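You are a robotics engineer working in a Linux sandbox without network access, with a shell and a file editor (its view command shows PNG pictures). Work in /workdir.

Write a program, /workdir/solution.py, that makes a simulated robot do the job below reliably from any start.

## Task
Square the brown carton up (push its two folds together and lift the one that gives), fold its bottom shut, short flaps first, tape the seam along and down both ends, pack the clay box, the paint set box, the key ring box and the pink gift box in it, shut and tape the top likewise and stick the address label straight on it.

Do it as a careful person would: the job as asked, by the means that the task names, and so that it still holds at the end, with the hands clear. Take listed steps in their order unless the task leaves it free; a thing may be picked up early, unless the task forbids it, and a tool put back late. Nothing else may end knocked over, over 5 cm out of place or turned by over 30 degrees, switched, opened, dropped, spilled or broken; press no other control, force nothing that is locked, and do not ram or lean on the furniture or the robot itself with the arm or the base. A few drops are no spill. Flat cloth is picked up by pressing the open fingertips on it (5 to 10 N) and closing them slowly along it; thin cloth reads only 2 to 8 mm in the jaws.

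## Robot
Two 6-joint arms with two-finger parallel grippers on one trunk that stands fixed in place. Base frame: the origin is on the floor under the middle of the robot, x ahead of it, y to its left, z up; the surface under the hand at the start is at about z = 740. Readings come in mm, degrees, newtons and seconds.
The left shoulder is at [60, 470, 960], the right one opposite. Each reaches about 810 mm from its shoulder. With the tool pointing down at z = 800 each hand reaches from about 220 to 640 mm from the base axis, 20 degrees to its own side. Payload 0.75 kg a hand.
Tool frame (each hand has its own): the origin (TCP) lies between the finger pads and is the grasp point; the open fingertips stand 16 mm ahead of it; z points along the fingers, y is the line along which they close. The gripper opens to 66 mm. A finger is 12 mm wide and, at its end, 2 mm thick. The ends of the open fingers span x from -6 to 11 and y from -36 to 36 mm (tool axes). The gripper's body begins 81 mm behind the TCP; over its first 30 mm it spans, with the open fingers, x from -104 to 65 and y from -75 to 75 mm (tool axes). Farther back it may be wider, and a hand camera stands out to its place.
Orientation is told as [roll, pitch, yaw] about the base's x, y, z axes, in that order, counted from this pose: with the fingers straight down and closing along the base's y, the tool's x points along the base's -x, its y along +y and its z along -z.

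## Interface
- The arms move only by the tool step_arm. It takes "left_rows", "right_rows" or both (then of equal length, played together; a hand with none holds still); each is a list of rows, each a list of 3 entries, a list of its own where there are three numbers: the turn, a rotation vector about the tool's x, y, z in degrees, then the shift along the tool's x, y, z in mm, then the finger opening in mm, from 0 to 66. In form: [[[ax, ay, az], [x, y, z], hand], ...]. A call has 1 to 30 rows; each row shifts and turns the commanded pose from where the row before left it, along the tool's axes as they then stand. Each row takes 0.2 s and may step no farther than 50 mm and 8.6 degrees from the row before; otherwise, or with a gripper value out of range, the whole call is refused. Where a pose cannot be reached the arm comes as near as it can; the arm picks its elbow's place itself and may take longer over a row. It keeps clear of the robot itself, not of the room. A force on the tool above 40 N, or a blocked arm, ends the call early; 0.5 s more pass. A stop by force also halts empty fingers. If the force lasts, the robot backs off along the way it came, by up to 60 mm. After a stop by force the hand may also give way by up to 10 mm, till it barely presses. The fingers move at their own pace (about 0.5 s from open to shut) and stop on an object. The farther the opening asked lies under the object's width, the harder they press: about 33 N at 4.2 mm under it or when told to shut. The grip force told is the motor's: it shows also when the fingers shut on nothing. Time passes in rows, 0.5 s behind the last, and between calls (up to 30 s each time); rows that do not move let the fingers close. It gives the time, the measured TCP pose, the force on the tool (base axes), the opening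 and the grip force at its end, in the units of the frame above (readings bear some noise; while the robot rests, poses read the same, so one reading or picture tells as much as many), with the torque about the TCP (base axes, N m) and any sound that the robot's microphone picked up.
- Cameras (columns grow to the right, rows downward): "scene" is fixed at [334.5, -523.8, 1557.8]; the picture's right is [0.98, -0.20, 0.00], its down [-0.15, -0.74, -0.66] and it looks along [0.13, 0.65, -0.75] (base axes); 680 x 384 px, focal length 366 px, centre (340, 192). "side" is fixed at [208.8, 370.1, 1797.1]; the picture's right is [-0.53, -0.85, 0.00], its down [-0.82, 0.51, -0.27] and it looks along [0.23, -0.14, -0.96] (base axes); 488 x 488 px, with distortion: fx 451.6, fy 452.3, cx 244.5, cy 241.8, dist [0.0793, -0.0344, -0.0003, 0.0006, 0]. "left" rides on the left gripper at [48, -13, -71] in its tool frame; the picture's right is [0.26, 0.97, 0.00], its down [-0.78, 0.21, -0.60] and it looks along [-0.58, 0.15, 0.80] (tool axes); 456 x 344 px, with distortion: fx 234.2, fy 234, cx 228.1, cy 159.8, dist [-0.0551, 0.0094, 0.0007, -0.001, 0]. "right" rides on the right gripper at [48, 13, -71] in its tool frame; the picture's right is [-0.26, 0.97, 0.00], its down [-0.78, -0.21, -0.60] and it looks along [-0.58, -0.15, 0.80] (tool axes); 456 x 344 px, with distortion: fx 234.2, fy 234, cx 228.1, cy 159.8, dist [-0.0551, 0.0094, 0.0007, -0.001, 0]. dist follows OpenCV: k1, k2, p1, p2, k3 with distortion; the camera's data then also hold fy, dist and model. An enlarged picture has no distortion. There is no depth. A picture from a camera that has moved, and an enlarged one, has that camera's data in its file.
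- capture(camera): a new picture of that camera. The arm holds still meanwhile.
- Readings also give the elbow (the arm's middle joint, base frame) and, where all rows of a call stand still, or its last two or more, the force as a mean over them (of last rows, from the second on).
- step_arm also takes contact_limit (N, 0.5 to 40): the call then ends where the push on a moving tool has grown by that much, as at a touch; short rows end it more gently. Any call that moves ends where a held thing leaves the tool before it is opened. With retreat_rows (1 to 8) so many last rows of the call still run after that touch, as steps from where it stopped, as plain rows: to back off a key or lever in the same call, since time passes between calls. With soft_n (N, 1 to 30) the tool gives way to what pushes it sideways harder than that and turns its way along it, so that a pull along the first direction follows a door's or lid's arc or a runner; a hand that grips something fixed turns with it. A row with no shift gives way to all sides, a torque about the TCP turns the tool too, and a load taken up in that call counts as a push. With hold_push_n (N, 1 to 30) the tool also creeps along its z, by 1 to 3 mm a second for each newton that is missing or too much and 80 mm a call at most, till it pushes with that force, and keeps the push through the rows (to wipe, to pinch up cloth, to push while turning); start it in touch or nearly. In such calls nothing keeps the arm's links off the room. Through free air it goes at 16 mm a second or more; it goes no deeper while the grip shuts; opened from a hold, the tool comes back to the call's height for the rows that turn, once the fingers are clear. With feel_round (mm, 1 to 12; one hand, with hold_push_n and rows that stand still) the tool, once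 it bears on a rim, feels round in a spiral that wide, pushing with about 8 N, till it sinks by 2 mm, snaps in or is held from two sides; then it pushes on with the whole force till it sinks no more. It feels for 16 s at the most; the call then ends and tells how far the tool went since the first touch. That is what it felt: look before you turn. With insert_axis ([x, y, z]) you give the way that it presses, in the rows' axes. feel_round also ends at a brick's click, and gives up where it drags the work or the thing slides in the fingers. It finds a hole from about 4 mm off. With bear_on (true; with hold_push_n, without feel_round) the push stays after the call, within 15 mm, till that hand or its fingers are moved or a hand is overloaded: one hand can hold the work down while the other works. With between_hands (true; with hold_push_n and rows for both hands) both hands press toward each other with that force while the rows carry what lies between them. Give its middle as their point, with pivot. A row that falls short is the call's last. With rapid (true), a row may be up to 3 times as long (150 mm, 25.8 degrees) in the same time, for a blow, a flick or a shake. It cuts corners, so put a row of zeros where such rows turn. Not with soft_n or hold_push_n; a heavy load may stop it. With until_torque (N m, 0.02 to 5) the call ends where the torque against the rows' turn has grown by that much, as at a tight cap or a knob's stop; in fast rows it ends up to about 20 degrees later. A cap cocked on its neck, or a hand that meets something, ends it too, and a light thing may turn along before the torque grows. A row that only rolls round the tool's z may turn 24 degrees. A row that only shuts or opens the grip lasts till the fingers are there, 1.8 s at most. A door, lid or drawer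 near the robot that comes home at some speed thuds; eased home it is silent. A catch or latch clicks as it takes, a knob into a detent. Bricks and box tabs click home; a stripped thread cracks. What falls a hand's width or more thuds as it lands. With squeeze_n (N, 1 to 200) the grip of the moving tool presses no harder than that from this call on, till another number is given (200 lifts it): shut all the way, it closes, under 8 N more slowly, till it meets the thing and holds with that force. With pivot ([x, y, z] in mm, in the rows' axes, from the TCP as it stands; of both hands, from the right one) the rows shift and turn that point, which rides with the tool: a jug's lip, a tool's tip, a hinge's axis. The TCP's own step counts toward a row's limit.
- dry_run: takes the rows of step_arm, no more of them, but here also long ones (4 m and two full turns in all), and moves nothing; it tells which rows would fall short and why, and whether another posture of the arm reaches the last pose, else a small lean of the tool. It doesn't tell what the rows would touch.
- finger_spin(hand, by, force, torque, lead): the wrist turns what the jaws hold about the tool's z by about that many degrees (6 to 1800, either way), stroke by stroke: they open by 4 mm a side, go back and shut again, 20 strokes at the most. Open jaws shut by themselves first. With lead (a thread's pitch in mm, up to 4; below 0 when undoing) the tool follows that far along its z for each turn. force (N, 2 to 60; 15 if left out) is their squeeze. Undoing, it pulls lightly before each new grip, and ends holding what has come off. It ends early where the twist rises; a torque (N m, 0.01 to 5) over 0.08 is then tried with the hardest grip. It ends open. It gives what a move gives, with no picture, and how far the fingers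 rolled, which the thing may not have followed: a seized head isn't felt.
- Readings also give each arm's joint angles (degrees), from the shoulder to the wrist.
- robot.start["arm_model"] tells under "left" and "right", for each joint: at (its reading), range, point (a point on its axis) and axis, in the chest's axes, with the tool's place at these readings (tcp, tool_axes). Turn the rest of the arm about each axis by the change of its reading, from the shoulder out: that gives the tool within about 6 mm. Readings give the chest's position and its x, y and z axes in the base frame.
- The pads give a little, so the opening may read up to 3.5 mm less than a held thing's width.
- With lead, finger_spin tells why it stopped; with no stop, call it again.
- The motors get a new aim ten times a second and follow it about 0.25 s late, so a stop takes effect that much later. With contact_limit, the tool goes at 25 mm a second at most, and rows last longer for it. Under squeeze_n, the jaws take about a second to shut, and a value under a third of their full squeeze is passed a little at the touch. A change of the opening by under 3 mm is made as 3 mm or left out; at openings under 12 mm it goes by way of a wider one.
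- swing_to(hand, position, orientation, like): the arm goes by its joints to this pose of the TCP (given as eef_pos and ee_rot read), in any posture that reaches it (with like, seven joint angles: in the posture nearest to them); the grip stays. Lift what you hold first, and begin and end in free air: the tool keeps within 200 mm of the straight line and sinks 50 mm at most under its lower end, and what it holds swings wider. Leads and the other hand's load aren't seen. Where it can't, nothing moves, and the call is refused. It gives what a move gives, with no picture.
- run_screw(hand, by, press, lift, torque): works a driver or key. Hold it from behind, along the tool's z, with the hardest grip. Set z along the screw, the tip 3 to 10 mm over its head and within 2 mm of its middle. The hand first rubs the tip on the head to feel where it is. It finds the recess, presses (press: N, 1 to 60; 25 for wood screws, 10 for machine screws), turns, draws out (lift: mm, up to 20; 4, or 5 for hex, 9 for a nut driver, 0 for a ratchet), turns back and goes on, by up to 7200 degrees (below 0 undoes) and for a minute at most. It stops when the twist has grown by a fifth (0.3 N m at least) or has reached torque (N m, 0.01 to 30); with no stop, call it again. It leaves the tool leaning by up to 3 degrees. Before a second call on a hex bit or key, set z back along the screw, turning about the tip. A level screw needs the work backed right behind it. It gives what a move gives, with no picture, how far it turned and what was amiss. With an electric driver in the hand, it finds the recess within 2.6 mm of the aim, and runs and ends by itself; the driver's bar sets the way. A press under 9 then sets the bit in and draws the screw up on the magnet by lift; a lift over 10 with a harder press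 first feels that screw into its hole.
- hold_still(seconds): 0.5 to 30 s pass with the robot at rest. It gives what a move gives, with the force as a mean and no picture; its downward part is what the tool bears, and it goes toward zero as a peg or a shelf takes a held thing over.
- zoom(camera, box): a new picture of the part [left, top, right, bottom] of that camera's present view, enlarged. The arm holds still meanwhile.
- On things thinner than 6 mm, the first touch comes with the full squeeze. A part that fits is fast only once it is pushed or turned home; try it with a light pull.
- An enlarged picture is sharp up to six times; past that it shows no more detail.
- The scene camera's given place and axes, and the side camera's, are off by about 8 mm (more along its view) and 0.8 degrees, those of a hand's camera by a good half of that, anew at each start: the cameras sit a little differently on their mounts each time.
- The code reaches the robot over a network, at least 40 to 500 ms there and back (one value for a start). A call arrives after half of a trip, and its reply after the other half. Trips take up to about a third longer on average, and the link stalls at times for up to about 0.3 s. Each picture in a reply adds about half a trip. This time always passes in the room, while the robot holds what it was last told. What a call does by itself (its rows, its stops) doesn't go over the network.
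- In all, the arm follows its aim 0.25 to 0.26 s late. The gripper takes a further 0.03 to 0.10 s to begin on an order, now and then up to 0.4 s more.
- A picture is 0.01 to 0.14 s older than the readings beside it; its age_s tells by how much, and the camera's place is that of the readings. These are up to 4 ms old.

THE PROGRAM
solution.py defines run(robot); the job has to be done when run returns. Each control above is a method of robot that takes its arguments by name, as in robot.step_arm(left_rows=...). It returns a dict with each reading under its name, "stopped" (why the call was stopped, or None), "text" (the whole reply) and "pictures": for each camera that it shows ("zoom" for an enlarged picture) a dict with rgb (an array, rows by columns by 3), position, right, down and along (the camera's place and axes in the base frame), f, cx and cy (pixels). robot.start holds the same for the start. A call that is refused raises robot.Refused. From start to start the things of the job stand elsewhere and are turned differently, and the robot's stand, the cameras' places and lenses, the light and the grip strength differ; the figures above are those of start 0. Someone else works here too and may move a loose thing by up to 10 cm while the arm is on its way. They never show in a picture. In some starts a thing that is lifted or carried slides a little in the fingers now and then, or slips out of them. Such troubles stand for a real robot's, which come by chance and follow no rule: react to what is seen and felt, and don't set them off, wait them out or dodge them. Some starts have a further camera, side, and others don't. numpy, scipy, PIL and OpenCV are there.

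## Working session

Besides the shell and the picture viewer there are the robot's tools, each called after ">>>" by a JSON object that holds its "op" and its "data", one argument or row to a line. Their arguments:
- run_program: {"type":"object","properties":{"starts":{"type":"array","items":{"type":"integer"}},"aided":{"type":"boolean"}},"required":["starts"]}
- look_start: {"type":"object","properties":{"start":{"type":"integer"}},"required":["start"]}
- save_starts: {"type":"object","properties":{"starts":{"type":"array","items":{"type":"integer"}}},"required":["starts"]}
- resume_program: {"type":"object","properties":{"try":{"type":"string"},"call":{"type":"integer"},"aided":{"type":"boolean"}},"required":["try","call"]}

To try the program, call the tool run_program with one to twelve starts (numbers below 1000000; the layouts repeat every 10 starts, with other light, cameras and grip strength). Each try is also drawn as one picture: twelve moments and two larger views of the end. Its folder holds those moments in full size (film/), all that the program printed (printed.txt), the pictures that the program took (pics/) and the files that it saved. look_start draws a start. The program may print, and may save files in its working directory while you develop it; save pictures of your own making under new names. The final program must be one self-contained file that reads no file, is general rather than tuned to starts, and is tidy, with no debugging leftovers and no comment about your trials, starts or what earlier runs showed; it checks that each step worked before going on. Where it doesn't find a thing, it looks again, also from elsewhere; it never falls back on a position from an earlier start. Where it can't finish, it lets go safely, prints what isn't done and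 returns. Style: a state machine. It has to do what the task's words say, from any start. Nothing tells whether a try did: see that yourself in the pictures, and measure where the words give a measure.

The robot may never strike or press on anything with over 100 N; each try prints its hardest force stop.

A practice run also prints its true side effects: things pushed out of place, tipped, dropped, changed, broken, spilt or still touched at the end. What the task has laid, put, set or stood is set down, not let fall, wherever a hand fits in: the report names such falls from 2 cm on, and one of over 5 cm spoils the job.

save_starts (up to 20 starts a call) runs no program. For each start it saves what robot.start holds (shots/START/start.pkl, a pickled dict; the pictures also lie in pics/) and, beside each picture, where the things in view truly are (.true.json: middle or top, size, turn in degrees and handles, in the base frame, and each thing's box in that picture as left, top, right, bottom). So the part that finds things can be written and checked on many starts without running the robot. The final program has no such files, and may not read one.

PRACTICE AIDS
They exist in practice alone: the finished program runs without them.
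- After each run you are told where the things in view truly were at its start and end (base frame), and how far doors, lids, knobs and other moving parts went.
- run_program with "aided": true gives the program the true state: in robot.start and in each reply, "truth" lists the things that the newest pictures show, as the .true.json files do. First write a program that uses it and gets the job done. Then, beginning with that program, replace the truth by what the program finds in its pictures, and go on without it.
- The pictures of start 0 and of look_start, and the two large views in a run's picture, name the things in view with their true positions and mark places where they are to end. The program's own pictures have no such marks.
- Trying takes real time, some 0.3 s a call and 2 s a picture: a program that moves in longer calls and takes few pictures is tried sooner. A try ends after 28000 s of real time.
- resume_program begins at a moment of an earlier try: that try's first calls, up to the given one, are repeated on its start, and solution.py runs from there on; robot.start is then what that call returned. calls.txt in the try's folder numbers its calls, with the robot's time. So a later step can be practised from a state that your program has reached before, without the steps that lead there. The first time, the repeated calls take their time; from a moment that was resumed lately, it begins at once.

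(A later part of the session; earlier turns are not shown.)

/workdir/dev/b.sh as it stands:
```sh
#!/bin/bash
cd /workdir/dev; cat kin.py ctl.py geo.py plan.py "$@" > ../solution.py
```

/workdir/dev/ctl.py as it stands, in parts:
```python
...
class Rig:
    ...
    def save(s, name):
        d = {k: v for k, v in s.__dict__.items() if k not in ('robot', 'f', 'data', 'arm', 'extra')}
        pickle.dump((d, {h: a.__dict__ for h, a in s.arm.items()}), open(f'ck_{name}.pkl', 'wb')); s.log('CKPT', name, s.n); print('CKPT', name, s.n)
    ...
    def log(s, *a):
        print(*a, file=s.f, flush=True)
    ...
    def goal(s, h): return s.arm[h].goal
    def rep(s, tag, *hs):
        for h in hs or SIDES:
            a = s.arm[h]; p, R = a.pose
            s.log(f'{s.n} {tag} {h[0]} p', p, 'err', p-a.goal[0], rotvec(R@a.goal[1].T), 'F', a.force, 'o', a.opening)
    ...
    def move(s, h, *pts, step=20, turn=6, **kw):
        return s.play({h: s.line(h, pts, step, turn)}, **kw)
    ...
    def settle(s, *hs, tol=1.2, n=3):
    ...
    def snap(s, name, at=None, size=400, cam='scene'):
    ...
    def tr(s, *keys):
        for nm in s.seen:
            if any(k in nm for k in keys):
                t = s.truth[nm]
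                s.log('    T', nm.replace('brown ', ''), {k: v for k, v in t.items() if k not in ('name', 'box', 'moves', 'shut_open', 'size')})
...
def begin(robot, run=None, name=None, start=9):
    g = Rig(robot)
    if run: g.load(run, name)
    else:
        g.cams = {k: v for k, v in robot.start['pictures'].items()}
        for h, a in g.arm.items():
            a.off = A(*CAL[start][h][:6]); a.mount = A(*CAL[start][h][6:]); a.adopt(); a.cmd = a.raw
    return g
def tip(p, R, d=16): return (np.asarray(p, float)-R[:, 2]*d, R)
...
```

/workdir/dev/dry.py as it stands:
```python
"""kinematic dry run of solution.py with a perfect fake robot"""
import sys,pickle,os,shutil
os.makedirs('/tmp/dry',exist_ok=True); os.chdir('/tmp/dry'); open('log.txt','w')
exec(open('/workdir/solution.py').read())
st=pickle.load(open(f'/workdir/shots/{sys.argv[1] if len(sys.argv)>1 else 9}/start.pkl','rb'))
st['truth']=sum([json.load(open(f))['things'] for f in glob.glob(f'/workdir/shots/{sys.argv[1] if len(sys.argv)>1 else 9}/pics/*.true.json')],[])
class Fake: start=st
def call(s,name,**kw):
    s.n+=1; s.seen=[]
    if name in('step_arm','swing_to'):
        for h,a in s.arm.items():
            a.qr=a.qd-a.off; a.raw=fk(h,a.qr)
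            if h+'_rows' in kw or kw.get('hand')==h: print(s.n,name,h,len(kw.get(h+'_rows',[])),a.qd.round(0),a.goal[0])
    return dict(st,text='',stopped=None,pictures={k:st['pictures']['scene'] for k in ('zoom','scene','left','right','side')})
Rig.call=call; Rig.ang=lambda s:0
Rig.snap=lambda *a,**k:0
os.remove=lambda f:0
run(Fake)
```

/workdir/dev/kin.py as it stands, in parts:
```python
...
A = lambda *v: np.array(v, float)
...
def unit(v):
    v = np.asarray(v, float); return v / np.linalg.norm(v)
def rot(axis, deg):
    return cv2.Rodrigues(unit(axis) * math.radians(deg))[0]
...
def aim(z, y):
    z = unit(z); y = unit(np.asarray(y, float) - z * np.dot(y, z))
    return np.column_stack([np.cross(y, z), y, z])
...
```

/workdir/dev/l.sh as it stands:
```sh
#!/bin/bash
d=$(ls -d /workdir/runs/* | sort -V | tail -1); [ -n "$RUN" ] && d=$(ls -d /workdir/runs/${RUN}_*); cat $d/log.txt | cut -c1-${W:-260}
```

```bash
cd /workdir/dev; cat kin.py ctl.py geo.py plan.py fold.py gun.py tt.py
```

```text
import numpy as np, cv2, math, time
from scipy.spatial.transform import Rotation as Rot
A = lambda *v: np.array(v, float)
DOWN = np.diag([-1., 1., -1.])
def unit(v):
    v = np.asarray(v, float); return v / np.linalg.norm(v)
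def rot(axis, deg):
    return cv2.Rodrigues(unit(axis) * math.radians(deg))[0]
def rotvec(R):
    return np.degrees(Rot.from_matrix(R).as_rotvec())
def from_rotvec(v):
    return cv2.Rodrigues(np.radians(np.asarray(v, float)))[0]
def from_rpy(rpy):
    return Rot.from_euler('xyz', rpy, degrees=True).as_matrix() @ DOWN
def to_rpy(R):
    return Rot.from_matrix(R @ DOWN).as_euler('xyz', degrees=True)
X, Y, Z = np.eye(3)
def aim(z, y):
    z = unit(z); y = unit(np.asarray(y, float) - z * np.dot(y, z))
    return np.column_stack([np.cross(y, z), y, z])
def aimx(z, x):
    z = unit(z); x = unit(np.asarray(x, float) - z * np.dot(x, z))
    return np.column_stack([x, np.cross(z, x), z])
SH = {'left': A(60, 470, 960), 'right': A(60, -470, 960)}
SG = {'left': -1., 'right': 1.}
L1, L2, L3, BEND = 305.9, 300., 199.8, 11.31
LIM = np.array([[-175, 175], [-104, 70], [2, 178], [-175, 175], [-105, 126], [-175, 175]], float)
BASE = np.array([[0, 0, 1], [0, 1, 0], [-1, 0, 0]], float)
def turn(k, deg):
    c, s = math.cos(math.radians(deg)), math.sin(math.radians(deg))
    return np.array((((1, 0, 0), (0, c, -s), (0, s, c)), ((c, 0, s), (0, 1, 0), (-s, 0, c)), ((c, -s, 0), (s, c, 0), (0, 0, 1)))[k])
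def fk(side, q, links=False):
    s = SG[side]
    R1 = turn(2, s * q[0])
    elbow = SH[side] + R1 @ turn(1, q[1] + BEND)[:, 2] * L1
    R3 = R1 @ turn(1, q[1] + q[2] - 90)
    wrist = elbow + R3[:, 0] * L2
    R = R3 @ turn(0, s * q[3]) @ turn(1, q[4]) @ turn(0, s * q[5]) @ BASE
    p = wrist + R[:, 2] * L3
    return (p, R, elbow, wrist) if links else (p, R)
def ik(side, p, R):
    """all elbow-up solutions (two wrist branches); none when out of reach"""
    s = SG[side]
    w = p - R[:, 2] * L3 - SH[side]
    r, d = math.hypot(w[0], w[1]), np.linalg.norm(w)
    if d > L1 + L2 - 0.5 or d < 60: return []
    az = math.degrees(math.atan2(w[1], w[0]))
    a = math.degrees(math.acos((L1 * L1 + d * d - L2 * L2) / (2 * L1 * d)))
    b = math.degrees(math.acos((L1 * L1 + L2 * L2 - d * d) / (2 * L1 * L2)))
    q2 = math.degrees(math.atan2(r, w[2])) - a - BEND
    q3 = 180 - b + BEND
    M = (rot(Z, az) @ rot(Y, q2 + q3 - 90)).T @ R @ BASE.T
    out = []
    for g in (1, -1):
        q5 = g * math.degrees(math.acos(np.clip(M[0, 0], -1, 1)))
        q4 = math.degrees(math.atan2(g * M[1, 0], -g * M[2, 0]))
        q6 = math.degrees(math.atan2(g * M[0, 1], g * M[0, 2]))
        out.append(A(s * az, q2, q3, s * q4, q5, s * q6))
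    return out
def margin(q):
    return float(np.min(np.minimum(q - LIM[:, 0], LIM[:, 1] - q)))
def q6(q7):
    return np.delete(np.asarray(q7, float), 2)
import pickle, os, json, sys, glob
SIDES = ('left', 'right')
np.set_printoptions(precision=1, suppress=True, linewidth=200)
SAG = A(.42, .17, .11, .5, .4, .5)
FRICTION = A(.08, .72, .28, .08, .14, .12)
def joint_axes(side, q):
    s = SG[side]; p, R, el, wr = fk(side, q, True)
    R1 = rot(Z, s*q[0]); R3 = R1@rot(Y, q[1]+q[2]-90); R4 = R3@rot(X, s*q[3])
    return np.array([s*Z, R1@Y, R1@Y, s*R3@X, R4@Y, s*R[:, 2]]), np.array([SH[side], SH[side], el, wr, wr, wr]), p, R
def gravity(side, q, load, push=None):
    ax, pt, p, R = joint_axes(side, q); sh, el, wr = pt[1:4]
    t = np.zeros(6)
    for m, c, k in ((.79, sh+(el-sh)*.67, 2), (.32, el+(wr-el)*.35, 3), (.41, el+(wr-el)*.85, 4), (.115, wr+R[:, 2]*45, 5), (.55, wr+R[:, 2]*100, 6), (load[0], p+R@load[1], 6)):
        t[:k] += (ax[:k]*np.cross((c-pt[:k])/1000, -Z*9.81*m)).sum(1)
    if push is not None: t -= (ax*np.cross((p+R@push[1]-pt)/1000, push[0])).sum(1)
    return t
class Unreachable(Exception): pass
class Arm:
    push = np.zeros(3); point = A(0, 0, 16)
    def __init__(s, side, r):
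        s.side = side; s.off = np.zeros(6); s.mount = np.zeros(6); s.load = (0., np.zeros(3)); s.jaw = 66.
        s.read(r); s.adopt(); s.cmd = s.raw
    def read(s, r):
        h = s.side
        s.qr = q6(r[h+'_joint angles']); s.raw = (A(*r[h+'_eef_pos']), from_rpy(r[h+'_ee_rot']))
        s.force = A(*r.get(h+'_mean force', r[h+'_force'])); s.torque = A(*r[h+'_wrist_torque']); s.opening = r[h+'_opening']
    @property
    def q(s): return s.qr+s.off
    @property
    def pose(s): return fk(s.side, s.q)
    def adopt(s):
        s.qd = s.q; s.push = np.zeros(3); s.goal = s.pose; s.way = np.zeros(6); s.bias = np.zeros(6); s.cmd = s.command()
    def solve(s, p, R, near=None):
        near = s.qd if near is None else near
        qs = [q for q in ik(s.side, p, R) if margin(q-s.off) > 0]
        if not qs: raise Unreachable(f'{s.side} {p} {R[:,2]}')
        return min(qs, key=lambda q: np.abs(q-near).sum())
    def command(s):
        return fk(s.side, s.qd-s.off-SAG*gravity(s.side, s.qd, s.load, (s.push, s.point))+FRICTION*s.way+s.bias)
    def row(s, p, R, jaw, push=None):
        if push is not None: s.push = push
        q = s.solve(p, R)
        if np.abs(q-s.qd).max() > 40: raise Unreachable(f'{s.side} jump {s.qd} {q}')
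        s.way = np.clip(s.way+(q-s.qd)/.12, -1, 1); s.qd = q; s.goal = (p, R); s.jaw = jaw
        p0, R0 = s.cmd; p1, R1 = s.command()
        v, d = rotvec(R0.T@R1), R0.T@(p1-p0)
        v *= min(1, 8.5/(np.linalg.norm(v)+1e-9)); d *= min(1, 49.5/(np.linalg.norm(d)+1e-9))
        s.cmd = (p0+R0@d, R0@from_rotvec(v))
        return [v.round(4).tolist(), d.round(3).tolist(), float(jaw)]
class Rig:
    def __init__(s, robot):
        s.robot = robot; s.r = robot.start; s.n = 0
        s.arm = {h: Arm(h, s.r) for h in SIDES}
        s.truth = {t['name']: t for t in s.r.get('truth', [])}
        s.f = open('log.txt', 'a'); s.k = 0; s.data = []
    def save(s, name):
        d = {k: v for k, v in s.__dict__.items() if k not in ('robot', 'f', 'data', 'arm', 'extra')}
        pickle.dump((d, {h: a.__dict__ for h, a in s.arm.items()}), open(f'ck_{name}.pkl', 'wb')); s.log('CKPT', name, s.n); print('CKPT', name, s.n)
    def load(s, run, name):
        d, arms = pickle.load(open(glob.glob(f'/workdir/runs/{run}*/ck_{name}.pkl')[0], 'rb'))
        s.__dict__.update(d); s.k = 0
        for h in SIDES: s.arm[h].__dict__.update(arms[h])
    def log(s, *a):
        print(*a, file=s.f, flush=True)
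    def call(s, name, **kw):
        s.n += 1
        r = getattr(s.robot, name)(**kw)
        if 'time_s' in r:
            s.r = r
            for a in s.arm.values(): a.read(r)
            if r['stopped']: s.log('  STOPPED', s.n, r['stopped'])
            for ln in r['text'].split('\n'):
                if not ln.startswith(('left_', 'right_', 'time_s', 'chest', 'stops so far', 'right joints', 'left joints')) and ln != r['stopped']: s.log('  NOTE', s.n, ln)
        if r.get('pictures'):
            for t in r.get('truth', []): s.truth[t['name']] = t
            s.seen = [t['name'] for t in r.get('truth', [])]
        return r
    def pose(s, h): return s.arm[h].pose
    def goal(s, h): return s.arm[h].goal
    def rep(s, tag, *hs):
        for h in hs or SIDES:
            a = s.arm[h]; p, R = a.pose
            s.log(f'{s.n} {tag} {h[0]} p', p, 'err', p-a.goal[0], rotvec(R@a.goal[1].T), 'F', a.force, 'o', a.opening)
    def play(s, paths, **kw):
        n = max(len(v) for v in paths.values())
        for i in range(0, n, 30):
            rows = {h+'_rows': [s.arm[h].row(*path[min(j, len(path)-1)]) for j in range(i, min(n, i+30))] for h, path in paths.items()}
            r = s.call('step_arm', **rows, **kw)
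            if r['stopped'] or 'out of reach' in r['text']:
                for h in paths: s.arm[h].adopt()
                return False
        return True
    def line(s, h, pts, step=20, turn=6, n=None):
        out = []; p0, R0 = s.goal(h); o = s.arm[h].jaw; f0 = s.arm[h].push
        for w in pts:
            p = p0 if w[0] is None else np.asarray(w[0], float)
            R = R0 if len(w) < 2 or w[1] is None else w[1]
            o = o if len(w) < 3 or w[2] is None else w[2]; f = f0 if len(w) < 4 else np.asarray(w[3], float)
            v = rotvec(R@R0.T)
            m = n or max(1, math.ceil(max(np.linalg.norm(p-p0)/step, np.linalg.norm(v)/turn, np.linalg.norm(f-f0)/5)))
            out += [(p0+(p-p0)*k/m, from_rotvec(v*k/m)@R0, o, f0+(f-f0)*k/m) for k in range(1, m+1)]
            p0, R0, f0 = p, R, f
        return out
    def move(s, h, *pts, step=20, turn=6, **kw):
        return s.play({h: s.line(h, pts, step, turn)}, **kw)
    def move2(s, l, r, step=20, turn=6, n=None, **kw):
        return s.play({'left': s.line('left', l, step, turn, n), 'right': s.line('right', r, step, turn, n)}, **kw)
    def grip(s, h, o, **kw):
        return s.play({h: [s.goal(h)+(o,)]*2}, **kw)
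    def swing(s, h, p, R, like=None):
        a = s.arm[h]; a.qd = a.solve(p, R, A(0, 0, 90, 0, 70, 0) if like is None else like); a.goal = (np.asarray(p, float), R)
        a.way = np.sign(a.qd-a.q); a.bias = np.zeros(6); a.cmd = a.command()
        s.call('swing_to', hand=h, position=a.cmd[0].round(2).tolist(), orientation=to_rpy(a.cmd[1]).round(3).tolist(), like=np.insert(a.qd-a.off, 2, 0).round(1).tolist())
    def settle(s, *hs, tol=1.2, n=3):
        for _ in range(n):
            paths = {}
            for h in hs:
                a = s.arm[h]
                if np.linalg.norm(a.pose[0]-a.goal[0]) > tol:
                    e = a.qd-a.q; k = np.abs(e) > A(.08, .1, .1, .25, .25, .5)
                    a.bias[k] += .8*e[k]; a.way[k] = np.sign(e[k]); paths[h] = [a.goal+(a.jaw,)]
            if not paths: return
            s.play(paths)
    def snap(s, name, at=None, size=400, cam='scene'):
        if at is None:
            r = s.call('capture', camera=cam); im = r['pictures'][cam]['rgb']
        else:
            c = s.cams[cam]; v = np.array([c['right'], c['down'], c['along']]) @ (np.asarray(at)-c['position'])
            u = A(c['cx'], c['cy'])+c['f']*v[:2]/v[2]; d = c['f']*size/2/v[2]
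            H, W = c['rgb'].shape[:2]
            r = s.call('zoom', camera=cam, box=[int(max(0, u[0]-d)), int(max(0, u[1]-d)), int(min(W, u[0]+d)), int(min(H, u[1]+d))])
            im = r['pictures']['zoom']['rgb']
            if cam == 'scene': im = im[:, (im.shape[1]-512)//2:(im.shape[1]+512)//2] if im.shape[1] > 512 else im
        s.k += 1
        cv2.imwrite(f's{s.k:03d}_{name}.jpg', im[:, :, ::-1])
        return r
    def tr(s, *keys):
        for nm in s.seen:
            if any(k in nm for k in keys):
                t = s.truth[nm]
                s.log('    T', nm.replace('brown ', ''), {k: v for k, v in t.items() if k not in ('name', 'box', 'moves', 'shut_open', 'size')})
    def ang(s):
        c = s.truth['brown carton']
        s.log('    T', c['centre'], 'yaw', c['yaw'], 'tilt', c['tilt'], ' '.join(''.join(w[0] for w in n.split()[2:]).replace('b', 'B', 1 if 'back' in n else 0)+'=%d' % s.truth[n]['now'] for n in sorted(s.seen) if 'now' in s.truth[n] and 'carton' in n))
CAL = {1: {'left': [0.63, 0.36, -0.4, -1.19, -0.27, -2.04, 0.06, 0.27, 0.02, 0.42, 0.11, 4.02], 'right': [-0.62, -0.68, 1.21, 1.59, -1.2, -3.11, 1., 0.32, -0.03, 4.25, -0.6, 1.68]},
       9: {'left': [-0.3, 0.38, -0.37, 1.99, -0.94, 0.42, -0.04, 0.01, 0., 3.4, -3.83, -1.64], 'right': [-1.63, -0.1, -0.05, 3.24, 1.28, 4.37, 0.4, 0.23, 0.08, -5.45, -1.97, 7.67]}}
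def begin(robot, run=None, name=None, start=9):
    g = Rig(robot)
    if run: g.load(run, name)
    else:
        g.cams = {k: v for k, v in robot.start['pictures'].items()}
        for h, a in g.arm.items():
            a.off = A(*CAL[start][h][:6]); a.mount = A(*CAL[start][h][6:]); a.adopt(); a.cmd = a.raw
    return g
def tip(p, R, d=16): return (np.asarray(p, float)-R[:, 2]*d, R)
def fresh(robot, run, name):
    g = begin(robot, run, name); g.r = robot.start
    for h, a in g.arm.items(): a.read(robot.start); a.adopt(); a.jaw = min(66, max(0, round(a.opening)))
    return g
def lattice(lo, hi, step=14):
    ax = [np.linspace(a, b, max(2, int((b-a)/step)+2)) for a, b in zip(lo, hi)]
    P = np.stack(np.meshgrid(*ax), -1).reshape(-1, 3)
    return P[((P == lo) | (P == hi)).sum(1) >= 2]
def finger_cloud():
    out = []
    for z in (16, 8, 0, -10, -20, -32, -45, -58, -72):
        t = min(1, (16-z)/62)
        for x in np.linspace(-6-20*t, 6+28*t, 3):
            out += [(x, 0, z), (x, 2+27*t, z)]
    return np.array(out)
FINGER = finger_cloud()
BODY = np.vstack([lattice((-30, -76, -100), (22, 76, -72)), lattice((-104, -27, -135), (-30, 27, -88)), lattice((38, -25, -87), (62, 25, -61)),
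                  lattice((-35, -35, -225), (38, 35, -100), 22)])
def hand_cloud(jaw):
    f = FINGER+Y*jaw/2
    return np.vstack([f, f*A(1, -1, 1), BODY])
class Block:
    def __init__(s, centre, size, R=np.eye(3)):
        s.c = np.asarray(centre, float); s.half = np.asarray(size, float)/2; s.R = R
    def distance(s, P):
        d = np.abs((P-s.c)@s.R)-s.half
        return np.linalg.norm(np.maximum(d, 0), axis=-1)+np.minimum(d.max(-1), 0)
def clearance(p, R, jaw, blocks, skip=0):
    P = hand_cloud(jaw); P = P[P[:, 2] <= 16-skip]@R.T+p
    return min(b.distance(P).min() for b in blocks)
TABLE = Block((1000, 0, 700), (1440, 1600, 80))
STAND = Block((0, 0, 435), (400, 1400, 800))
def at(P, R, local):
    return (np.asarray(P, float)-R@np.asarray(local, float), R)
def arm_cloud(h, q):
    p, R, el, wr = fk(h, q, True)
    return np.linspace(wr, el, 8)
def best_pose(h, point, local, jaw, blocks, want, spread=60, skip=30, rolls=range(0, 360, 15), pen=0.1):
    res = []
    for a in range(0, spread+1, 8):
        for b in range(0, 360, 20 if a else 360):
            B = aimx(want, A(.1, .2, 1)); d = B@rot(Z, b)@rot(X, a)@Z
            for roll in rolls:
                R = aimx(d, A(.001, 0, 1))@rot(Z, roll); p, _ = at(point, R, local)
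                for q in ik(h, p, R):
                    if margin(q) < 10 or abs(q[3]) > 110 or abs(q[4]) < 18: continue
                    c = min(clearance(p, R, jaw, blocks, skip), min(k.distance(arm_cloud(h, q)).min() for k in blocks)-35)
                    res.append((c-pen*a, c, d, roll, q, R))
    return sorted(res, key=lambda r: -r[0])
def hand_balls(jaw):
    """the hand as spheres [x, y, z, radius] in the tool frame"""
    b = [(2*k, s*(jaw/2+1+4.2*k), 12-19*k, 7+7.5*k) for s in (-1, 1) for k in (0, .5, 1, 1.7, 2.4, 3.2)]
    b += [(-4, y, -88, 29) for y in (-56, -28, 0, 28, 56)]
    b += [(-80, 0, -112, 36), (-48, 0, -108, 33), (50, -10, -74, 22), (50, 10, -74, 22), (0, 0, -125, 44), (0, 0, -165, 44), (0, 0, -205, 44)]
    return np.array(b)
def arm_balls(h, q, jaw, held=None):
    p, R, elbow, wrist = fk(h, q, True); b = hand_balls(jaw)
    if held is not None: b = np.vstack([b, held])
    links = np.vstack([np.linspace(wrist, elbow, 8)[1:], np.linspace(elbow, SH[h], 7)[1:-1]])
    return np.vstack([b[:, :3]@R.T+p, links]), np.append(b[:, 3], np.full(len(links), 42.)), wrist
class Space:
    """joint space of one arm among blocks and the other arm"""
    def __init__(s, h, jaw, blocks, other, held=None, off=0):
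        s.h, s.jaw, s.held, s.other, s.off = h, jaw, held, other, off
        s.c, s.R, s.half = (np.array([getattr(b, k) for b in blocks]) for k in ('c', 'R', 'half'))
    def room(s, q):
        P, r, wrist = arm_balls(s.h, q, s.jaw, s.held)
        if margin(q-s.off) < 2 or q[2] > 170 or q[2] < 20 or abs(q[4]) < 12 or (wrist[0] < 265 and wrist[2] < 912): return -1e3
        d = np.abs((P-s.c[:, None])@s.R)-s.half[:, None]
        d = np.linalg.norm(np.maximum(d, 0), axis=-1)+np.minimum(d.max(-1), 0)
        e = np.linalg.norm(P[:, None]-s.other[0], axis=-1)-s.other[1]-10
        return min((d-r).min(), (e-r[:, None]).min())
    def steps(s, a, b):
        return np.linspace(a, b, 2+int(np.abs(b-a)@A(10, 10, 7, 4, 4, 2)/22))[1:]
    def open(s, a, b, ok):
        qs = s.steps(a, b)
        return all(ok(q) for k in (4, 2, 6, 0, 1, 3, 5, 7) for q in qs[k::8])
    def path(s, a, b, gap=22):
        ends = [(q, s.room(q)) for q in (a, b)]
        ok = lambda q: s.room(q) > min([gap]+[c-2+np.abs(q-e).max()*.8 for e, c in ends])
        if s.open(a, b, ok): return [a, b]
        rng = np.random.default_rng(0); trees = [[[a]], [[b]]]
        for i in range(1500):
            mine, theirs = trees[i % 2], trees[1-i % 2]
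            k = rng.random(); q = a+(b-a)*k+rng.normal(size=6)*A(14, 18, 22, 16, 18, 16)*(1+i/300)-A(0, 12, 6, 0, 0, 0)
            near = lambda tree, q: min(tree, key=lambda w: np.abs(w[-1]-q).sum())
            w = near(mine, q); q = w[-1]+(q-w[-1])*min(1, (6+30*rng.random())/np.abs(q-w[-1]).max())
            if not s.open(w[-1], q, ok): continue
            mine.append(w+[q]); v = near(theirs, q)
            if s.open(q, v[-1], ok):
                way = w+[q]+v[::-1]; way = way[::-1] if i % 2 else way
                out, j = [a], 0
                while j < len(way)-1:
                    j = next(k for k in range(len(way)-1, j, -1) if k == j+1 or s.open(way[j], way[k], ok)); out.append(way[j])
                return out
        raise Unreachable(f'no free way for the {s.h} arm')
def space(g, h, jaw=None, blocks=None):
    a, o = g.arm[h], g.arm[OTHER[h]]
    return Space(h, a.jaw if jaw is None else jaw, g.blocks() if blocks is None else blocks, arm_balls(o.side, o.qd, o.jaw, o.held), a.held, a.off)
OTHER = {'left': 'right', 'right': 'left'}
Arm.held = None
def joint_rows(h, way, jaw, step=42, turn=7.5):
    rows = []
    for a, b in zip(way, way[1:]):
        ps = [fk(h, q) for q in np.linspace(a, b, 9)]
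        n = max(max(np.linalg.norm(u[0]-v[0])/step, np.linalg.norm(rotvec(u[1].T@v[1]))/turn) for u, v in zip(ps, ps[1:]))*8
        rows += [fk(h, q)+(jaw,) for q in np.linspace(a, b, 1+math.ceil(max(n, np.abs(b-a).max()/12, 1e-3)))[1:]]
    return rows
def go(g, h, p, R, jaw=None, **kw):
    a = g.arm[h]; jaw = a.jaw if jaw is None else jaw
    qs = [q for q in ik(h, p, R) if q[4]*a.qd[4] > 0 and margin(q-a.off) > 2]
    if not qs: raise Unreachable(f'{h} {p} {R[:,2]} {ik(h, p, R)}')
    S = space(g, h, max(jaw, a.jaw)); t = time.process_time()
    way = S.path(a.qd, qs[0]); g.log('  go', h, len(way), 'room %.0f %.0f' % (S.room(a.qd), S.room(qs[0])), 'cpu %.1f' % (time.process_time()-t), qs[0])
    return g.play({h: joint_rows(h, way, jaw, **kw)})
Rig.go = go
Rig.extra = []
ROOM = [TABLE, STAND, Block((755, 350, 873), (230, 420, 270)), Block((500, 760, 1000), (2000, 260, 2000))]
Rig.blocks = lambda g: ROOM+[Block((495, -250, 778), (120, 118, 76)), Block((430, -250, 815), (40, 76, 4))]+g.extra
def carton_block(O, e, top=992):
    return Block(A(O[0], O[1], (740+top)/2), (227, 157, top-740), np.column_stack([e, np.cross(Z, e), Z]))
def sin(d): return math.sin(math.radians(d))
def cos(d): return math.cos(math.radians(d))
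def push_pose(H, n, al, r, t, flip=1, out=0, side=0):
    """closed fingertips on a flap hinged at H with outward normal n"""
    e = np.cross(Z, n); R = aimx(-n*sin(t)-Z*cos(t), flip*e)
    d = out+3.5+2*abs(sin(90-t-al))
    return at(H+n*(d*cos(al)-r*sin(al))+Z*(r*cos(al)+d*sin(al))+e*side, R, (0, 0, 16))+(0,)
def fork_pose(H, n, w, al, r=45, out=0, side=0, t=65, psi=35):
    """open jaws: inner tip on the end flap, outer pad on the long flap at side w"""
    f = -n*cos(psi)-w*sin(psi); R = aimx(f*sin(t)-Z*cos(t), -Z)
    s = np.sign(R[:, 1]@w); d = out+3.5+6*abs(sin(90-t-al))
    return at(H+n*(d*cos(al)-r*sin(al))+Z*(r*cos(al)+d*sin(al))+w*(78.5-66*cos(psi)+side), R, (0, -s*33, 16))+(66,)
def frame(g):
    """standing carton from truth: centre on the table, unit vector toward the 'left' end, unit vector toward the back wall"""
    c = g.truth['brown carton']; e = rot(Z, c['yaw']+180)@X; w = np.cross(e, Z)
    return A(*c['centre'][:2], 0)+w*76.75, e, w
def two_pose(H, n, al, r, t, out=0, side=0, flip=1):
    """open jaws, both tips on the flap"""
    R = aimx(-n*sin(t)-Z*cos(t), -flip*(n*cos(t)-Z*sin(t))); d = out+3.5+6*abs(sin(90-t-al))
    return at(H+n*(d*cos(al)-r*sin(al))+Z*(r*cos(al)+d*sin(al))+np.cross(Z, n)*side, R, (0, 0, 16))+(66,)
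def straddle(H, n, c, depth, jaw, flip=1, roll=12, side=0):
    """jaws astride the end wall hinged at H; their middle lies c inside it"""
    R = aim(-Z, flip*n); R = R@rot(Y, roll)
    return at(H-n*c-Z*depth+np.cross(Z, n)*side, R, (0, 0, 16))+(jaw,)
PIVOT = A(-194, 33.5, -15); NIP = A(0, 0, 8); GUN_MASS = .55; GUN_COM = A(-120, 50, -3)
def gun_axes(t, lean):
    gx = -Z*cos(lean)-t*sin(lean); gz = np.cross(Z, t)
    return np.column_stack([gx, np.cross(gz, gx), gz])
def gun_in_tool(slant):
    return rot(Y, slant)@np.column_stack([Z, -Y, X])
def gun_tool(C, G, slant):
    return at(C+G@PIVOT, G@gun_in_tool(slant).T, NIP)
def gun_state(g, h='right', log=True):
    if 'DRY' in os.environ: return NIP-gun_in_tool(86)@PIVOT, gun_in_tool(86)
    """gun pose in the tool frame from truth, taking gy = -tool y"""
    t = g.truth['red tape gun']; p, R = g.pose(h)
    v = R.T@(A(*t['centre'])-A(*t['handles'][0]))
    sl = math.degrees(math.atan2(v[0], v[2]))
    inpl = math.degrees(math.atan2(-v[1], math.hypot(v[0], v[2])))-10.25
    Gt = gun_in_tool(sl)@rot(Z, inpl)
    Ot = R.T@(A(*t['centre'])-p) - Gt@A(-141.5, 50.5, 0)
    if log: g.log('    gun slant %.1f inplane %.1f' % (sl, inpl), 'pivot in gun', Gt.T@(NIP-Ot), 'open', g.r[h+'_opening'], 'roller', p+R@Ot, 'seen' if 'red tape gun' in g.seen else 'STALE')
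    if 'DRY' in os.environ: Gt = gun_in_tool(86); Ot = NIP-Gt@PIVOT
    return Ot, Gt
def gun_balls(Ot, Gt):
    b = np.array([(0, 5, 0, 36), (-35, 15, 0, 38), (-110, 58, 0, 66), (-180, 33, 0, 30), (-280, 33, 0, 24)], float)
    b[:, :3] = b[:, :3]@Gt.T+Ot
    return b
def gun_arc(Cr, G, k, slant, yaw=0):
    c = Cr+G@A(10, 0, -29); K = rot(G[:, 1], k)
    p, R = gun_tool(c+K@(Cr-c), K@G, slant)
    return at(p+R@NIP, rot(Z, yaw)@R, NIP)
def peek(g, cam='side'):
    g.snap('x', cam=cam); os.remove(f's{g.k:03d}_x.jpg')
def propped(Cr, G0, k, rho, psi, slant, dz=0):
    G = rot(Z, psi)@G0@rot(Y, k)@rot(X, rho); d = G.T@-Z
    low = np.append(12.5*unit(d[:2]+A(1e-3, 0)), -29)
    return gun_tool(A(Cr[0], Cr[1], 740+dz)-Z*(G@low)[2], G, slant)
PROP = np.array([(0, 0, 0, 86), (22, 0, -10, 64), (40, 15, -20, 64), (52, 40, -26, 64), (62, 65, -28, 64)], float)
def prop_path(Cr, G0, a, b, dz=-2):
    return [propped(Cr, G0, *[np.interp(u, range(5), PROP[:, i]) for i in range(4)], dz*min(1, 3*u)) for u in np.linspace(a, b, 1+round(abs(b-a)*5))]
PROP2 = np.array([(0, 0, 0, 0, 0), (16, -3, -21, -21, -30), (37, 16, -24, -37, -35), (53, 41, -32, -51, -33), (73, 62, -33, -65, -36)], float)
def prop2(Cr, yaw, dz, slant=86):
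    out = []
    for u in np.linspace(0, 4, 21):
        k, rho, psi, ex, ey = [np.interp(u, range(5), PROP2[:, i]) for i in range(5)]
        out.append(propped(Cr+A(ex, ey, 0), rot(Z, yaw), k, rho, psi-yaw*min(1, u), slant, dz*min(1, 3*u)))
    return out
OVER, UNDER = A(28, 0, 84, 30, 15, -30), A(28, 0, 104, -20, -15, 20)
class T:
    def __init__(s, g, ds=-3):
        s.g = g; g.snap('s', cam='side'); os.remove(f's{g.k:03d}_s.jpg'); O, s.t, s.w = frame(g); s.O = O+s.t*ds
        s.Gt = gun_in_tool(53); s.Ot = Z*12-s.Gt@A(-225, 34.5, -10); g.arm['right'].point = s.Ot
    def pose(s, x, z, lean, w=0):
        R = gun_axes(s.t, lean)@s.Gt.T
        return (s.O+s.t*x+s.w*w+Z*(920.5+z)-R@s.Ot, R)
    def look(s, n, at=-100, size=260, cam='scene'):
        g = s.g; g.call('hold_still', seconds=.5); g.snap(n, cam='side'); os.remove(f's{g.k:03d}_{n}.jpg')
        f = g.f; g.f = open(os.devnull, 'w'); o, Gt = gun_state(g); g.f = f; p, R = g.pose('right'); c = p+R@o-s.O; gx = (R@Gt)[:, 0]
        g.log(g.n, n, 'roller s %.1f w %.1f z %.1f lean %.1f' % (c@s.t, c@s.w, c[2]-920.5, math.degrees(math.atan2(-gx@s.t, -gx[2]))), 'err', np.array([s.t, s.w, Z])@(p-g.goal('right')[0]), 'carton', g.truth['brown carton']['centre'])
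        g.snap(n, s.O+s.t*at+Z*900, size, cam=cam)
def setup(robot, run, name):
    g = begin(robot, run, name); k = T(g)
    if 'DRY' in os.environ: k.O, k.t, k.w = A(421, -42, 0), rot(Z, 141)@X, -rot(Z, 141)@Y; k.Gt = gun_in_tool(70); k.Ot = NIP-k.Gt@PIVOT; g.truth['red tape gun'] = dict(centre=[455,-405,769],yaw=0,handles=[[361,-422,769]])
    else: k.Ot, k.Gt = gun_state(g)
    g.arm['right'].point = k.Ot; g.arm['right'].held = gun_balls(k.Ot, k.Gt)
    mv = lambda *w, **kw: g.move('right', *w, **dict(dict(step=5, turn=2), **kw))
    def st(*w, **kw):
        mv(*w, **kw); p, R = g.pose('right'); c = p+R@k.Ot-k.O
        g.log(g.n, 's %.1f w %.1f z %.1f' % (c@k.t, c@k.w, c[2]-920.5), g.arm['right'].push)
    return g, k, k.t, k.w, k.pose, mv, st
```

```bash
cd /workdir/dev; ./l.sh; python3 mos.py 3 420 's0*.jpg'
```

```text
    T address label {'centre': [471.0, -250.0, 823.0], 'yaw': -91.0, 'tilt': 0, 'foot_top_z': [815.0, 831.0]}
    T label feeder {'centre': [495.0, -250.0, 777.0], 'yaw': -90.0, 'tilt': 0, 'foot_top_z': [740.0, 815.0]}
554 pinch r p [ 412.8 -266.8  831.3] err [ 3.3 -0.8 11. ] [ 0.3 -1.8 -0.4] F [-1.6 -2.4  3.2] o 0.4
[ 28.   26.3 147.   -4.6 -61.9 104.1]
    T address label {'centre': [455.0, -251.0, 835.0], 'yaw': -91.0, 'tilt': 21, 'foot_top_z': [815.0, 856.0]}
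    T label feeder {'centre': [495.0, -250.0, 777.0], 'yaw': -90.0, 'tilt': 0, 'foot_top_z': [740.0, 815.0]}
558 peel r p [ 398.8 -267.5  855.5] err [ 1.4 -1.5  0.2] [ 0.2 -0.1 -0.5] F [  5.6   1.  -10.2] o 0.2
[ 29.5  17.9 150.2  -3.4 -55.2 105.2]
    T address label {'centre': [427.0, -250.0, 895.0], 'yaw': -91.0, 'tilt': 41, 'foot_top_z': [860.0, 930.0]}
    T label feeder {'centre': [495.0, -250.0, 777.0], 'yaw': -90.0, 'tilt': 0, 'foot_top_z': [740.0, 815.0]}
562 up r p [ 379.2 -266.7  930.1] err [-0.2 -0.7 -0.2] [ 0.2  0.3 -0.3] F [-0.2  0.8 -8.7] o 0.2
[ 32.2  -4.5 152.5  -1.1 -34.7 105.3]
CKPT held 562
    T address label {'centre': [412.0, -41.0, 925.0], 'yaw': -131.0, 'tilt': 37, 'foot_top_z': [894.0, 956.0]}
    T label feeder {'centre': [495.0, -250.0, 777.0], 'yaw': -90.0, 'tilt': 0, 'foot_top_z': [740.0, 815.0]}
566 over r p [364.4 -23.  957.4] err [ 1.5 -1.9  1.8] [0.1 0.1 0.1] F [-1.3 -9.4  1.9] o 0.2
[ 76.1  36.   82.9 104.2 -75.9  37.6]
CKPT over 566
/workdir/runs/087_start9 12 (1680, 1260, 3)
```

View /workdir/pics/m.png

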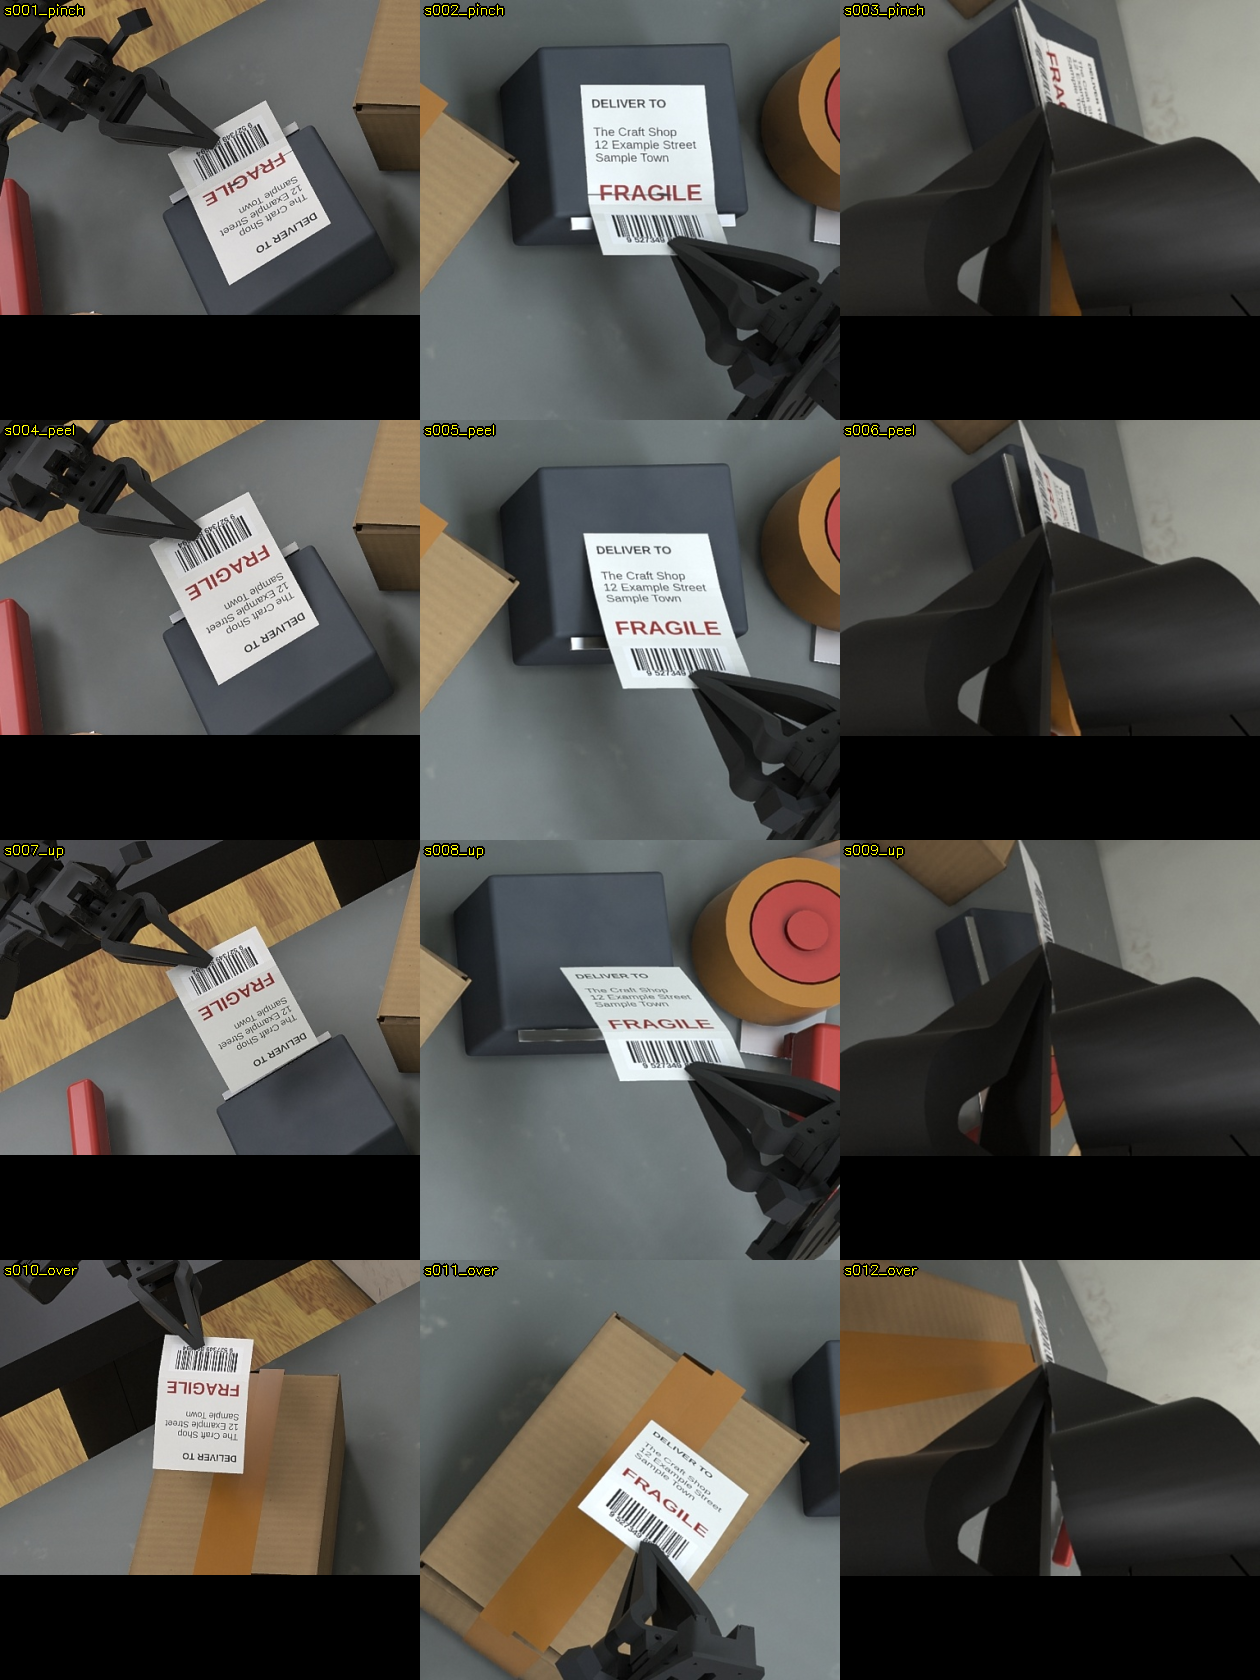

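```bash
cd /workdir/dev
cat > t74.py <<'E'
def run(robot):
    g = begin(robot, '087', 'over'); a = g.arm['right']
    O, t = A(435, -28, 0), rot(Z, 140)@X; w = np.cross(t, Z); top = 844.6
    def hold(s, z, slope, al=30, inset=11, off=-8):
        L = rot(Z, -39)@rot(Y, slope); zz = L@rot(Z, al)@X
        return tip(O+t*s-w*28+Z*(top+z)+L@A(inset, off, 0), aim(zz, L@Z))
    def look(n, C=O+Z*850): g.snap(n, C, 260); g.snap(n, C, 260, 'side'); g.tr('label'); g.rep(n, 'right'); g.log(a.q)
    g.move('right', hold(36, 85, 24), hold(36, 70, 24), step=6); g.settle('right'); look('a')
    g.move('right', hold(38, 58, 24), hold(44, 42, 24), step=4); look('b')
    g.move('right', hold(50, 28, 24), hold(55, 14, 24), step=4); look('c'); g.save('laid')
    g.move('right', hold(56, 14, 24)+(14,), hold(56, 15, 24)); look('open')
    p, R = g.goal('right'); d = unit(R[:, 2]*A(1, 1, 0))
    g.move('right', (p-d*25,), (p-d*40+Z*20,), step=4); look('out'); g.save('out')
E
./b.sh fold.py gun.py tt.py t74.py; DRY=1 python3 dry.py 9; tail -20 /tmp/dry/log.txt
```

```text
567 step_arm right 9 [ 74.  37.  88. 102. -71.  45.] [377.3 -37.1 915.8]
568 step_arm right 9 [ 75.  41.  88. 101. -71.  48.] [371.2 -32.  887.8]
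569 step_arm right 8 [ 76.  45.  86. 101. -71.  51.] [362.8 -24.9 859.8]
CKPT laid 569
570 step_arm right 2 [ 76.  45.  86. 101. -71.  50.] [362.  -24.2 860.8]
571 step_arm right 14 [ 81.  42.  87. 105. -75.  50.] [322.3 -19.6 880.8]
CKPT out 571
567 a r p [377.3 -37.1 915.8] err [ 0. -0.  0.] [ 0. -0. -0.] F [-1.3 -9.4  1.9] o 0.2
[ 73.9  37.5  88.3 102.  -70.7  44.6]
568 b r p [371.2 -32.  887.8] err [ 0. -0.  0.] [-0. -0. -0.] F [-1.3 -9.4  1.9] o 0.2
[ 74.7  41.2  87.5 101.4 -70.8  47.8]
569 c r p [362.8 -24.9 859.8] err [ 0. -0. -0.] [-0. -0. -0.] F [-1.3 -9.4  1.9] o 0.2
[ 75.9  45.4  85.8 101.3 -71.2  50.5]
CKPT laid 569
570 open r p [362.  -24.2 860.8] err [ 0. -0. -0.] [-0.  0.  0.] F [-1.3 -9.4  1.9] o 0.2
[ 76.   45.4  85.7 101.4 -71.3  50.4]
571 out r p [322.3 -19.6 880.8] err [-0. -0.  0.] [ 0. -0. -0.] F [-1.3 -9.4  1.9] o 0.2
[ 80.8  42.3  87.  104.8 -75.2  49.5]
CKPT out 571
```

>>> {"op": "resume_program", "data": {
  "try": "runs/087_start9",
  "call": 566,
  "aided": true
}}

```text
start 9: the program ran to its end; ended at 888 s after 15 calls; force stops 0; side effects: key ring box was let fall 5 cm into its place; picture: runs/088_start9/film.png
truly, at the start (base frame, mm): brown carton middle [430.0, 100.0, 742.0], turned -90.0 degrees; clay box middle [344.0, 476.0, 765.0], turned 67.0 degrees; brown carton inside top [385.0, 100.0, 818.0], turned -90.0 degrees; paint set box middle [415.0, 441.0, 763.0], turned 60.0 degrees; key ring box middle [487.0, 406.0, 761.0], turned 70.0 degrees; pink gift box middle [559.0, 371.0, 767.0], turned 57.0 degrees; address label middle [469.0, -250.0, 815.0], turned -90.0 degrees; brown carton back bottom flap middle [341.0, -50.0, 751.0], turned to 0.0 degrees (shut 90.0, open 0.0); brown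 carton back wall middle [430.0, -50.0, 751.0], turned to 178.0 degrees (shut 90.0, open 0.0); brown carton front bottom flap middle [341.0, 100.0, 742.0], turned to 0.0 degrees (shut 90.0, open 0.0); brown carton left bottom flap middle [345.0, 135.0, 748.0], turned to 0.0 degrees (shut 90.0, open 0.0); order ware board middle [449.0, 419.0, 744.0], turned 64.0 degrees; brown carton left wall middle [430.0, 135.0, 748.0], turned to 2.0 degrees (shut 90.0, open 0.0); door lever middle [89.0, 671.0, 1021.0], turned to -0.0 degrees (shut 0.0, open 40.0); brown carton back top flap middle [519.0, -50.0, 751.0], turned to 0.0 degrees (shut 90.0, open 0.0); brown carton front top flap middle [519.0, 100.0, 742.0], turned to 0.0 degrees (shut 90.0, open 0.0)
truly, at the end (base frame, mm): brown carton middle [386.0, -89.0, 792.0], turned 140.0 degrees; paint set box middle [379.0, 484.0, 763.0], turned 66.0 degrees; address label middle [421.0, -49.0, 845.0], turned -131.0 degrees; brown carton right top flap middle [377.0, 21.0, 833.0], turned to 100.0 degrees (shut 90.0, open 0.0); brown carton front top flap middle [411.0, -59.0, 843.0], turned to 90.4 degrees (shut 90.0, open 0.0); brown carton right wall middle [347.0, 44.0, 792.0], turned to 87.5 degrees (shut 90.0, open 0.0); brown carton back top flap middle [455.0, 4.0, 843.0], turned to 90.5 degrees (shut 90.0, open 0.0); brown carton left top flap middle [489.0, -76.0, 833.0], turned to 100.0 degrees (shut 90.0, open 0.0); brown carton back wall middle [480.0, 34.0, 792.0], turned to 92.5 degrees (shut 90.0, open 0.0); brown carton left wall middle [519.0, -99.0, 792.0], turned to 87.5 degrees (shut 90.0, open 0.0); order ware board middle [449.0, 419.0, 744.0], turned 64.0 degrees; label feeder middle [495.0,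 -250.0, 777.0], turned -90.0 degrees; carton leaflet middle [755.0, 350.0, 873.0], turned -90.0 degrees; red tape gun middle [477.0, -415.0, 769.0], turned -10.0 degrees
truly, parts that move: brown carton back bottom flap turns from 90 (shut) to 0 (open) degrees: 0 at the start, 0 to 0 on the way, 0 at the end; brown carton back wall turns from 90 (shut) to 0 (open) degrees: 178 at the start, 92.5 to 178 on the way, 92.5 at the end; brown carton front bottom flap turns from 90 (shut) to 0 (open) degrees: 0 at the start, 0 to 90 on the way, 90 at the end; brown carton left bottom flap turns from 90 (shut) to 0 (open) degrees: 0 at the start, 0 to 89.7 on the way, 89.7 at the end; brown carton left wall turns from 90 (shut) to 0 (open) degrees: 2 at the start, 2 to 87.5 on the way, 87.5 at the end; door lever turns from 0 (shut) to 40 (open) degrees: -0 at the start, -0 to -0 on the way, -0 at the end; brown carton back top flap turns from 90 (shut) to 0 (open) degrees: 0 at the start, 0 to 90.6 on the way, 90.5 at the end; brown carton front top flap turns from 90 (shut) to 0 (open) degrees: 0 at the start, 0 to 90.4 on the way, 90.4 at the end
CKPT laid 575
CKPT out 581
```

```bash
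cd /workdir/dev; ./l.sh; python3 mos.py 4 420 's0*.jpg'
```

```text
    T address label {'centre': [425.0, -54.0, 882.0], 'yaw': -130.0, 'tilt': 38, 'foot_top_z': [849.0, 915.0]}
    T label feeder {'centre': [495.0, -250.0, 777.0], 'yaw': -90.0, 'tilt': 0, 'foot_top_z': [740.0, 815.0]}
569 a r p [378.  -36.7 915.1] err [ 0.6  0.4 -0.7] [ 0.2  0.2 -0.2] F [-0.5  1.4  2.4] o 0.2
[ 73.8  37.6  88.  102.2 -70.6  44.6]
    T address label {'centre': [426.0, -55.0, 865.0], 'yaw': -130.0, 'tilt': 22, 'foot_top_z': [844.0, 886.0]}
    T label feeder {'centre': [495.0, -250.0, 777.0], 'yaw': -90.0, 'tilt': 0, 'foot_top_z': [740.0, 815.0]}
572 b r p [373.9 -33.3 887.1] err [ 2.7 -1.4 -0.7] [ 0.1  0.2 -0.3] F [-1.2 -8.8  2.4] o 0.2
[ 74.4  41.3  87.5 101.5 -70.6  47.8]
    T address label {'centre': [422.0, -51.0, 852.0], 'yaw': -131.0, 'tilt': 0, 'foot_top_z': [844.0, 860.0]}
    T label feeder {'centre': [495.0, -250.0, 777.0], 'yaw': -90.0, 'tilt': 0, 'foot_top_z': [740.0, 815.0]}
575 c r p [368.2 -27.8 860.7] err [ 5.4 -2.9  1. ] [-0.1 -0.1 -0.8] F [ -2.1 -11.2   5. ] o 0.2
[ 75.3  45.5  85.5 101.4 -71.4  50.2]
CKPT laid 575
    T address label {'centre': [422.0, -50.0, 851.0], 'yaw': -131.0, 'tilt': 1, 'foot_top_z': [844.0, 858.0]}
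    T label feeder {'centre': [495.0, -250.0, 777.0], 'yaw': -90.0, 'tilt': 0, 'foot_top_z': [740.0, 815.0]}
578 open r p [369.  -27.2 865.3] err [ 7.  -2.9  4.5] [-0.9 -0.5 -0.6] F [-0.1 -1.8  3.3] o 12.9
[ 75.3  45.3  85.2 101.2 -71.9  49.1]
    T address label {'centre': [421.0, -49.0, 845.0], 'yaw': -131.0, 'tilt': 0, 'foot_top_z': [844.0, 846.0]}
    T label feeder {'centre': [495.0, -250.0, 777.0], 'yaw': -90.0, 'tilt': 0, 'foot_top_z': [740.0, 815.0]}
581 out r p [324.  -20.8 880.1] err [ 1.7 -1.3 -0.7] [-0.1 -0.  -0.2] F [ 2.7 11.3 -6.7] o 14.2
[ 80.6  42.4  87.  104.7 -75.2  49.6]
CKPT out 581
/workdir/runs/088_start9 10 (1260, 1680, 3)
```

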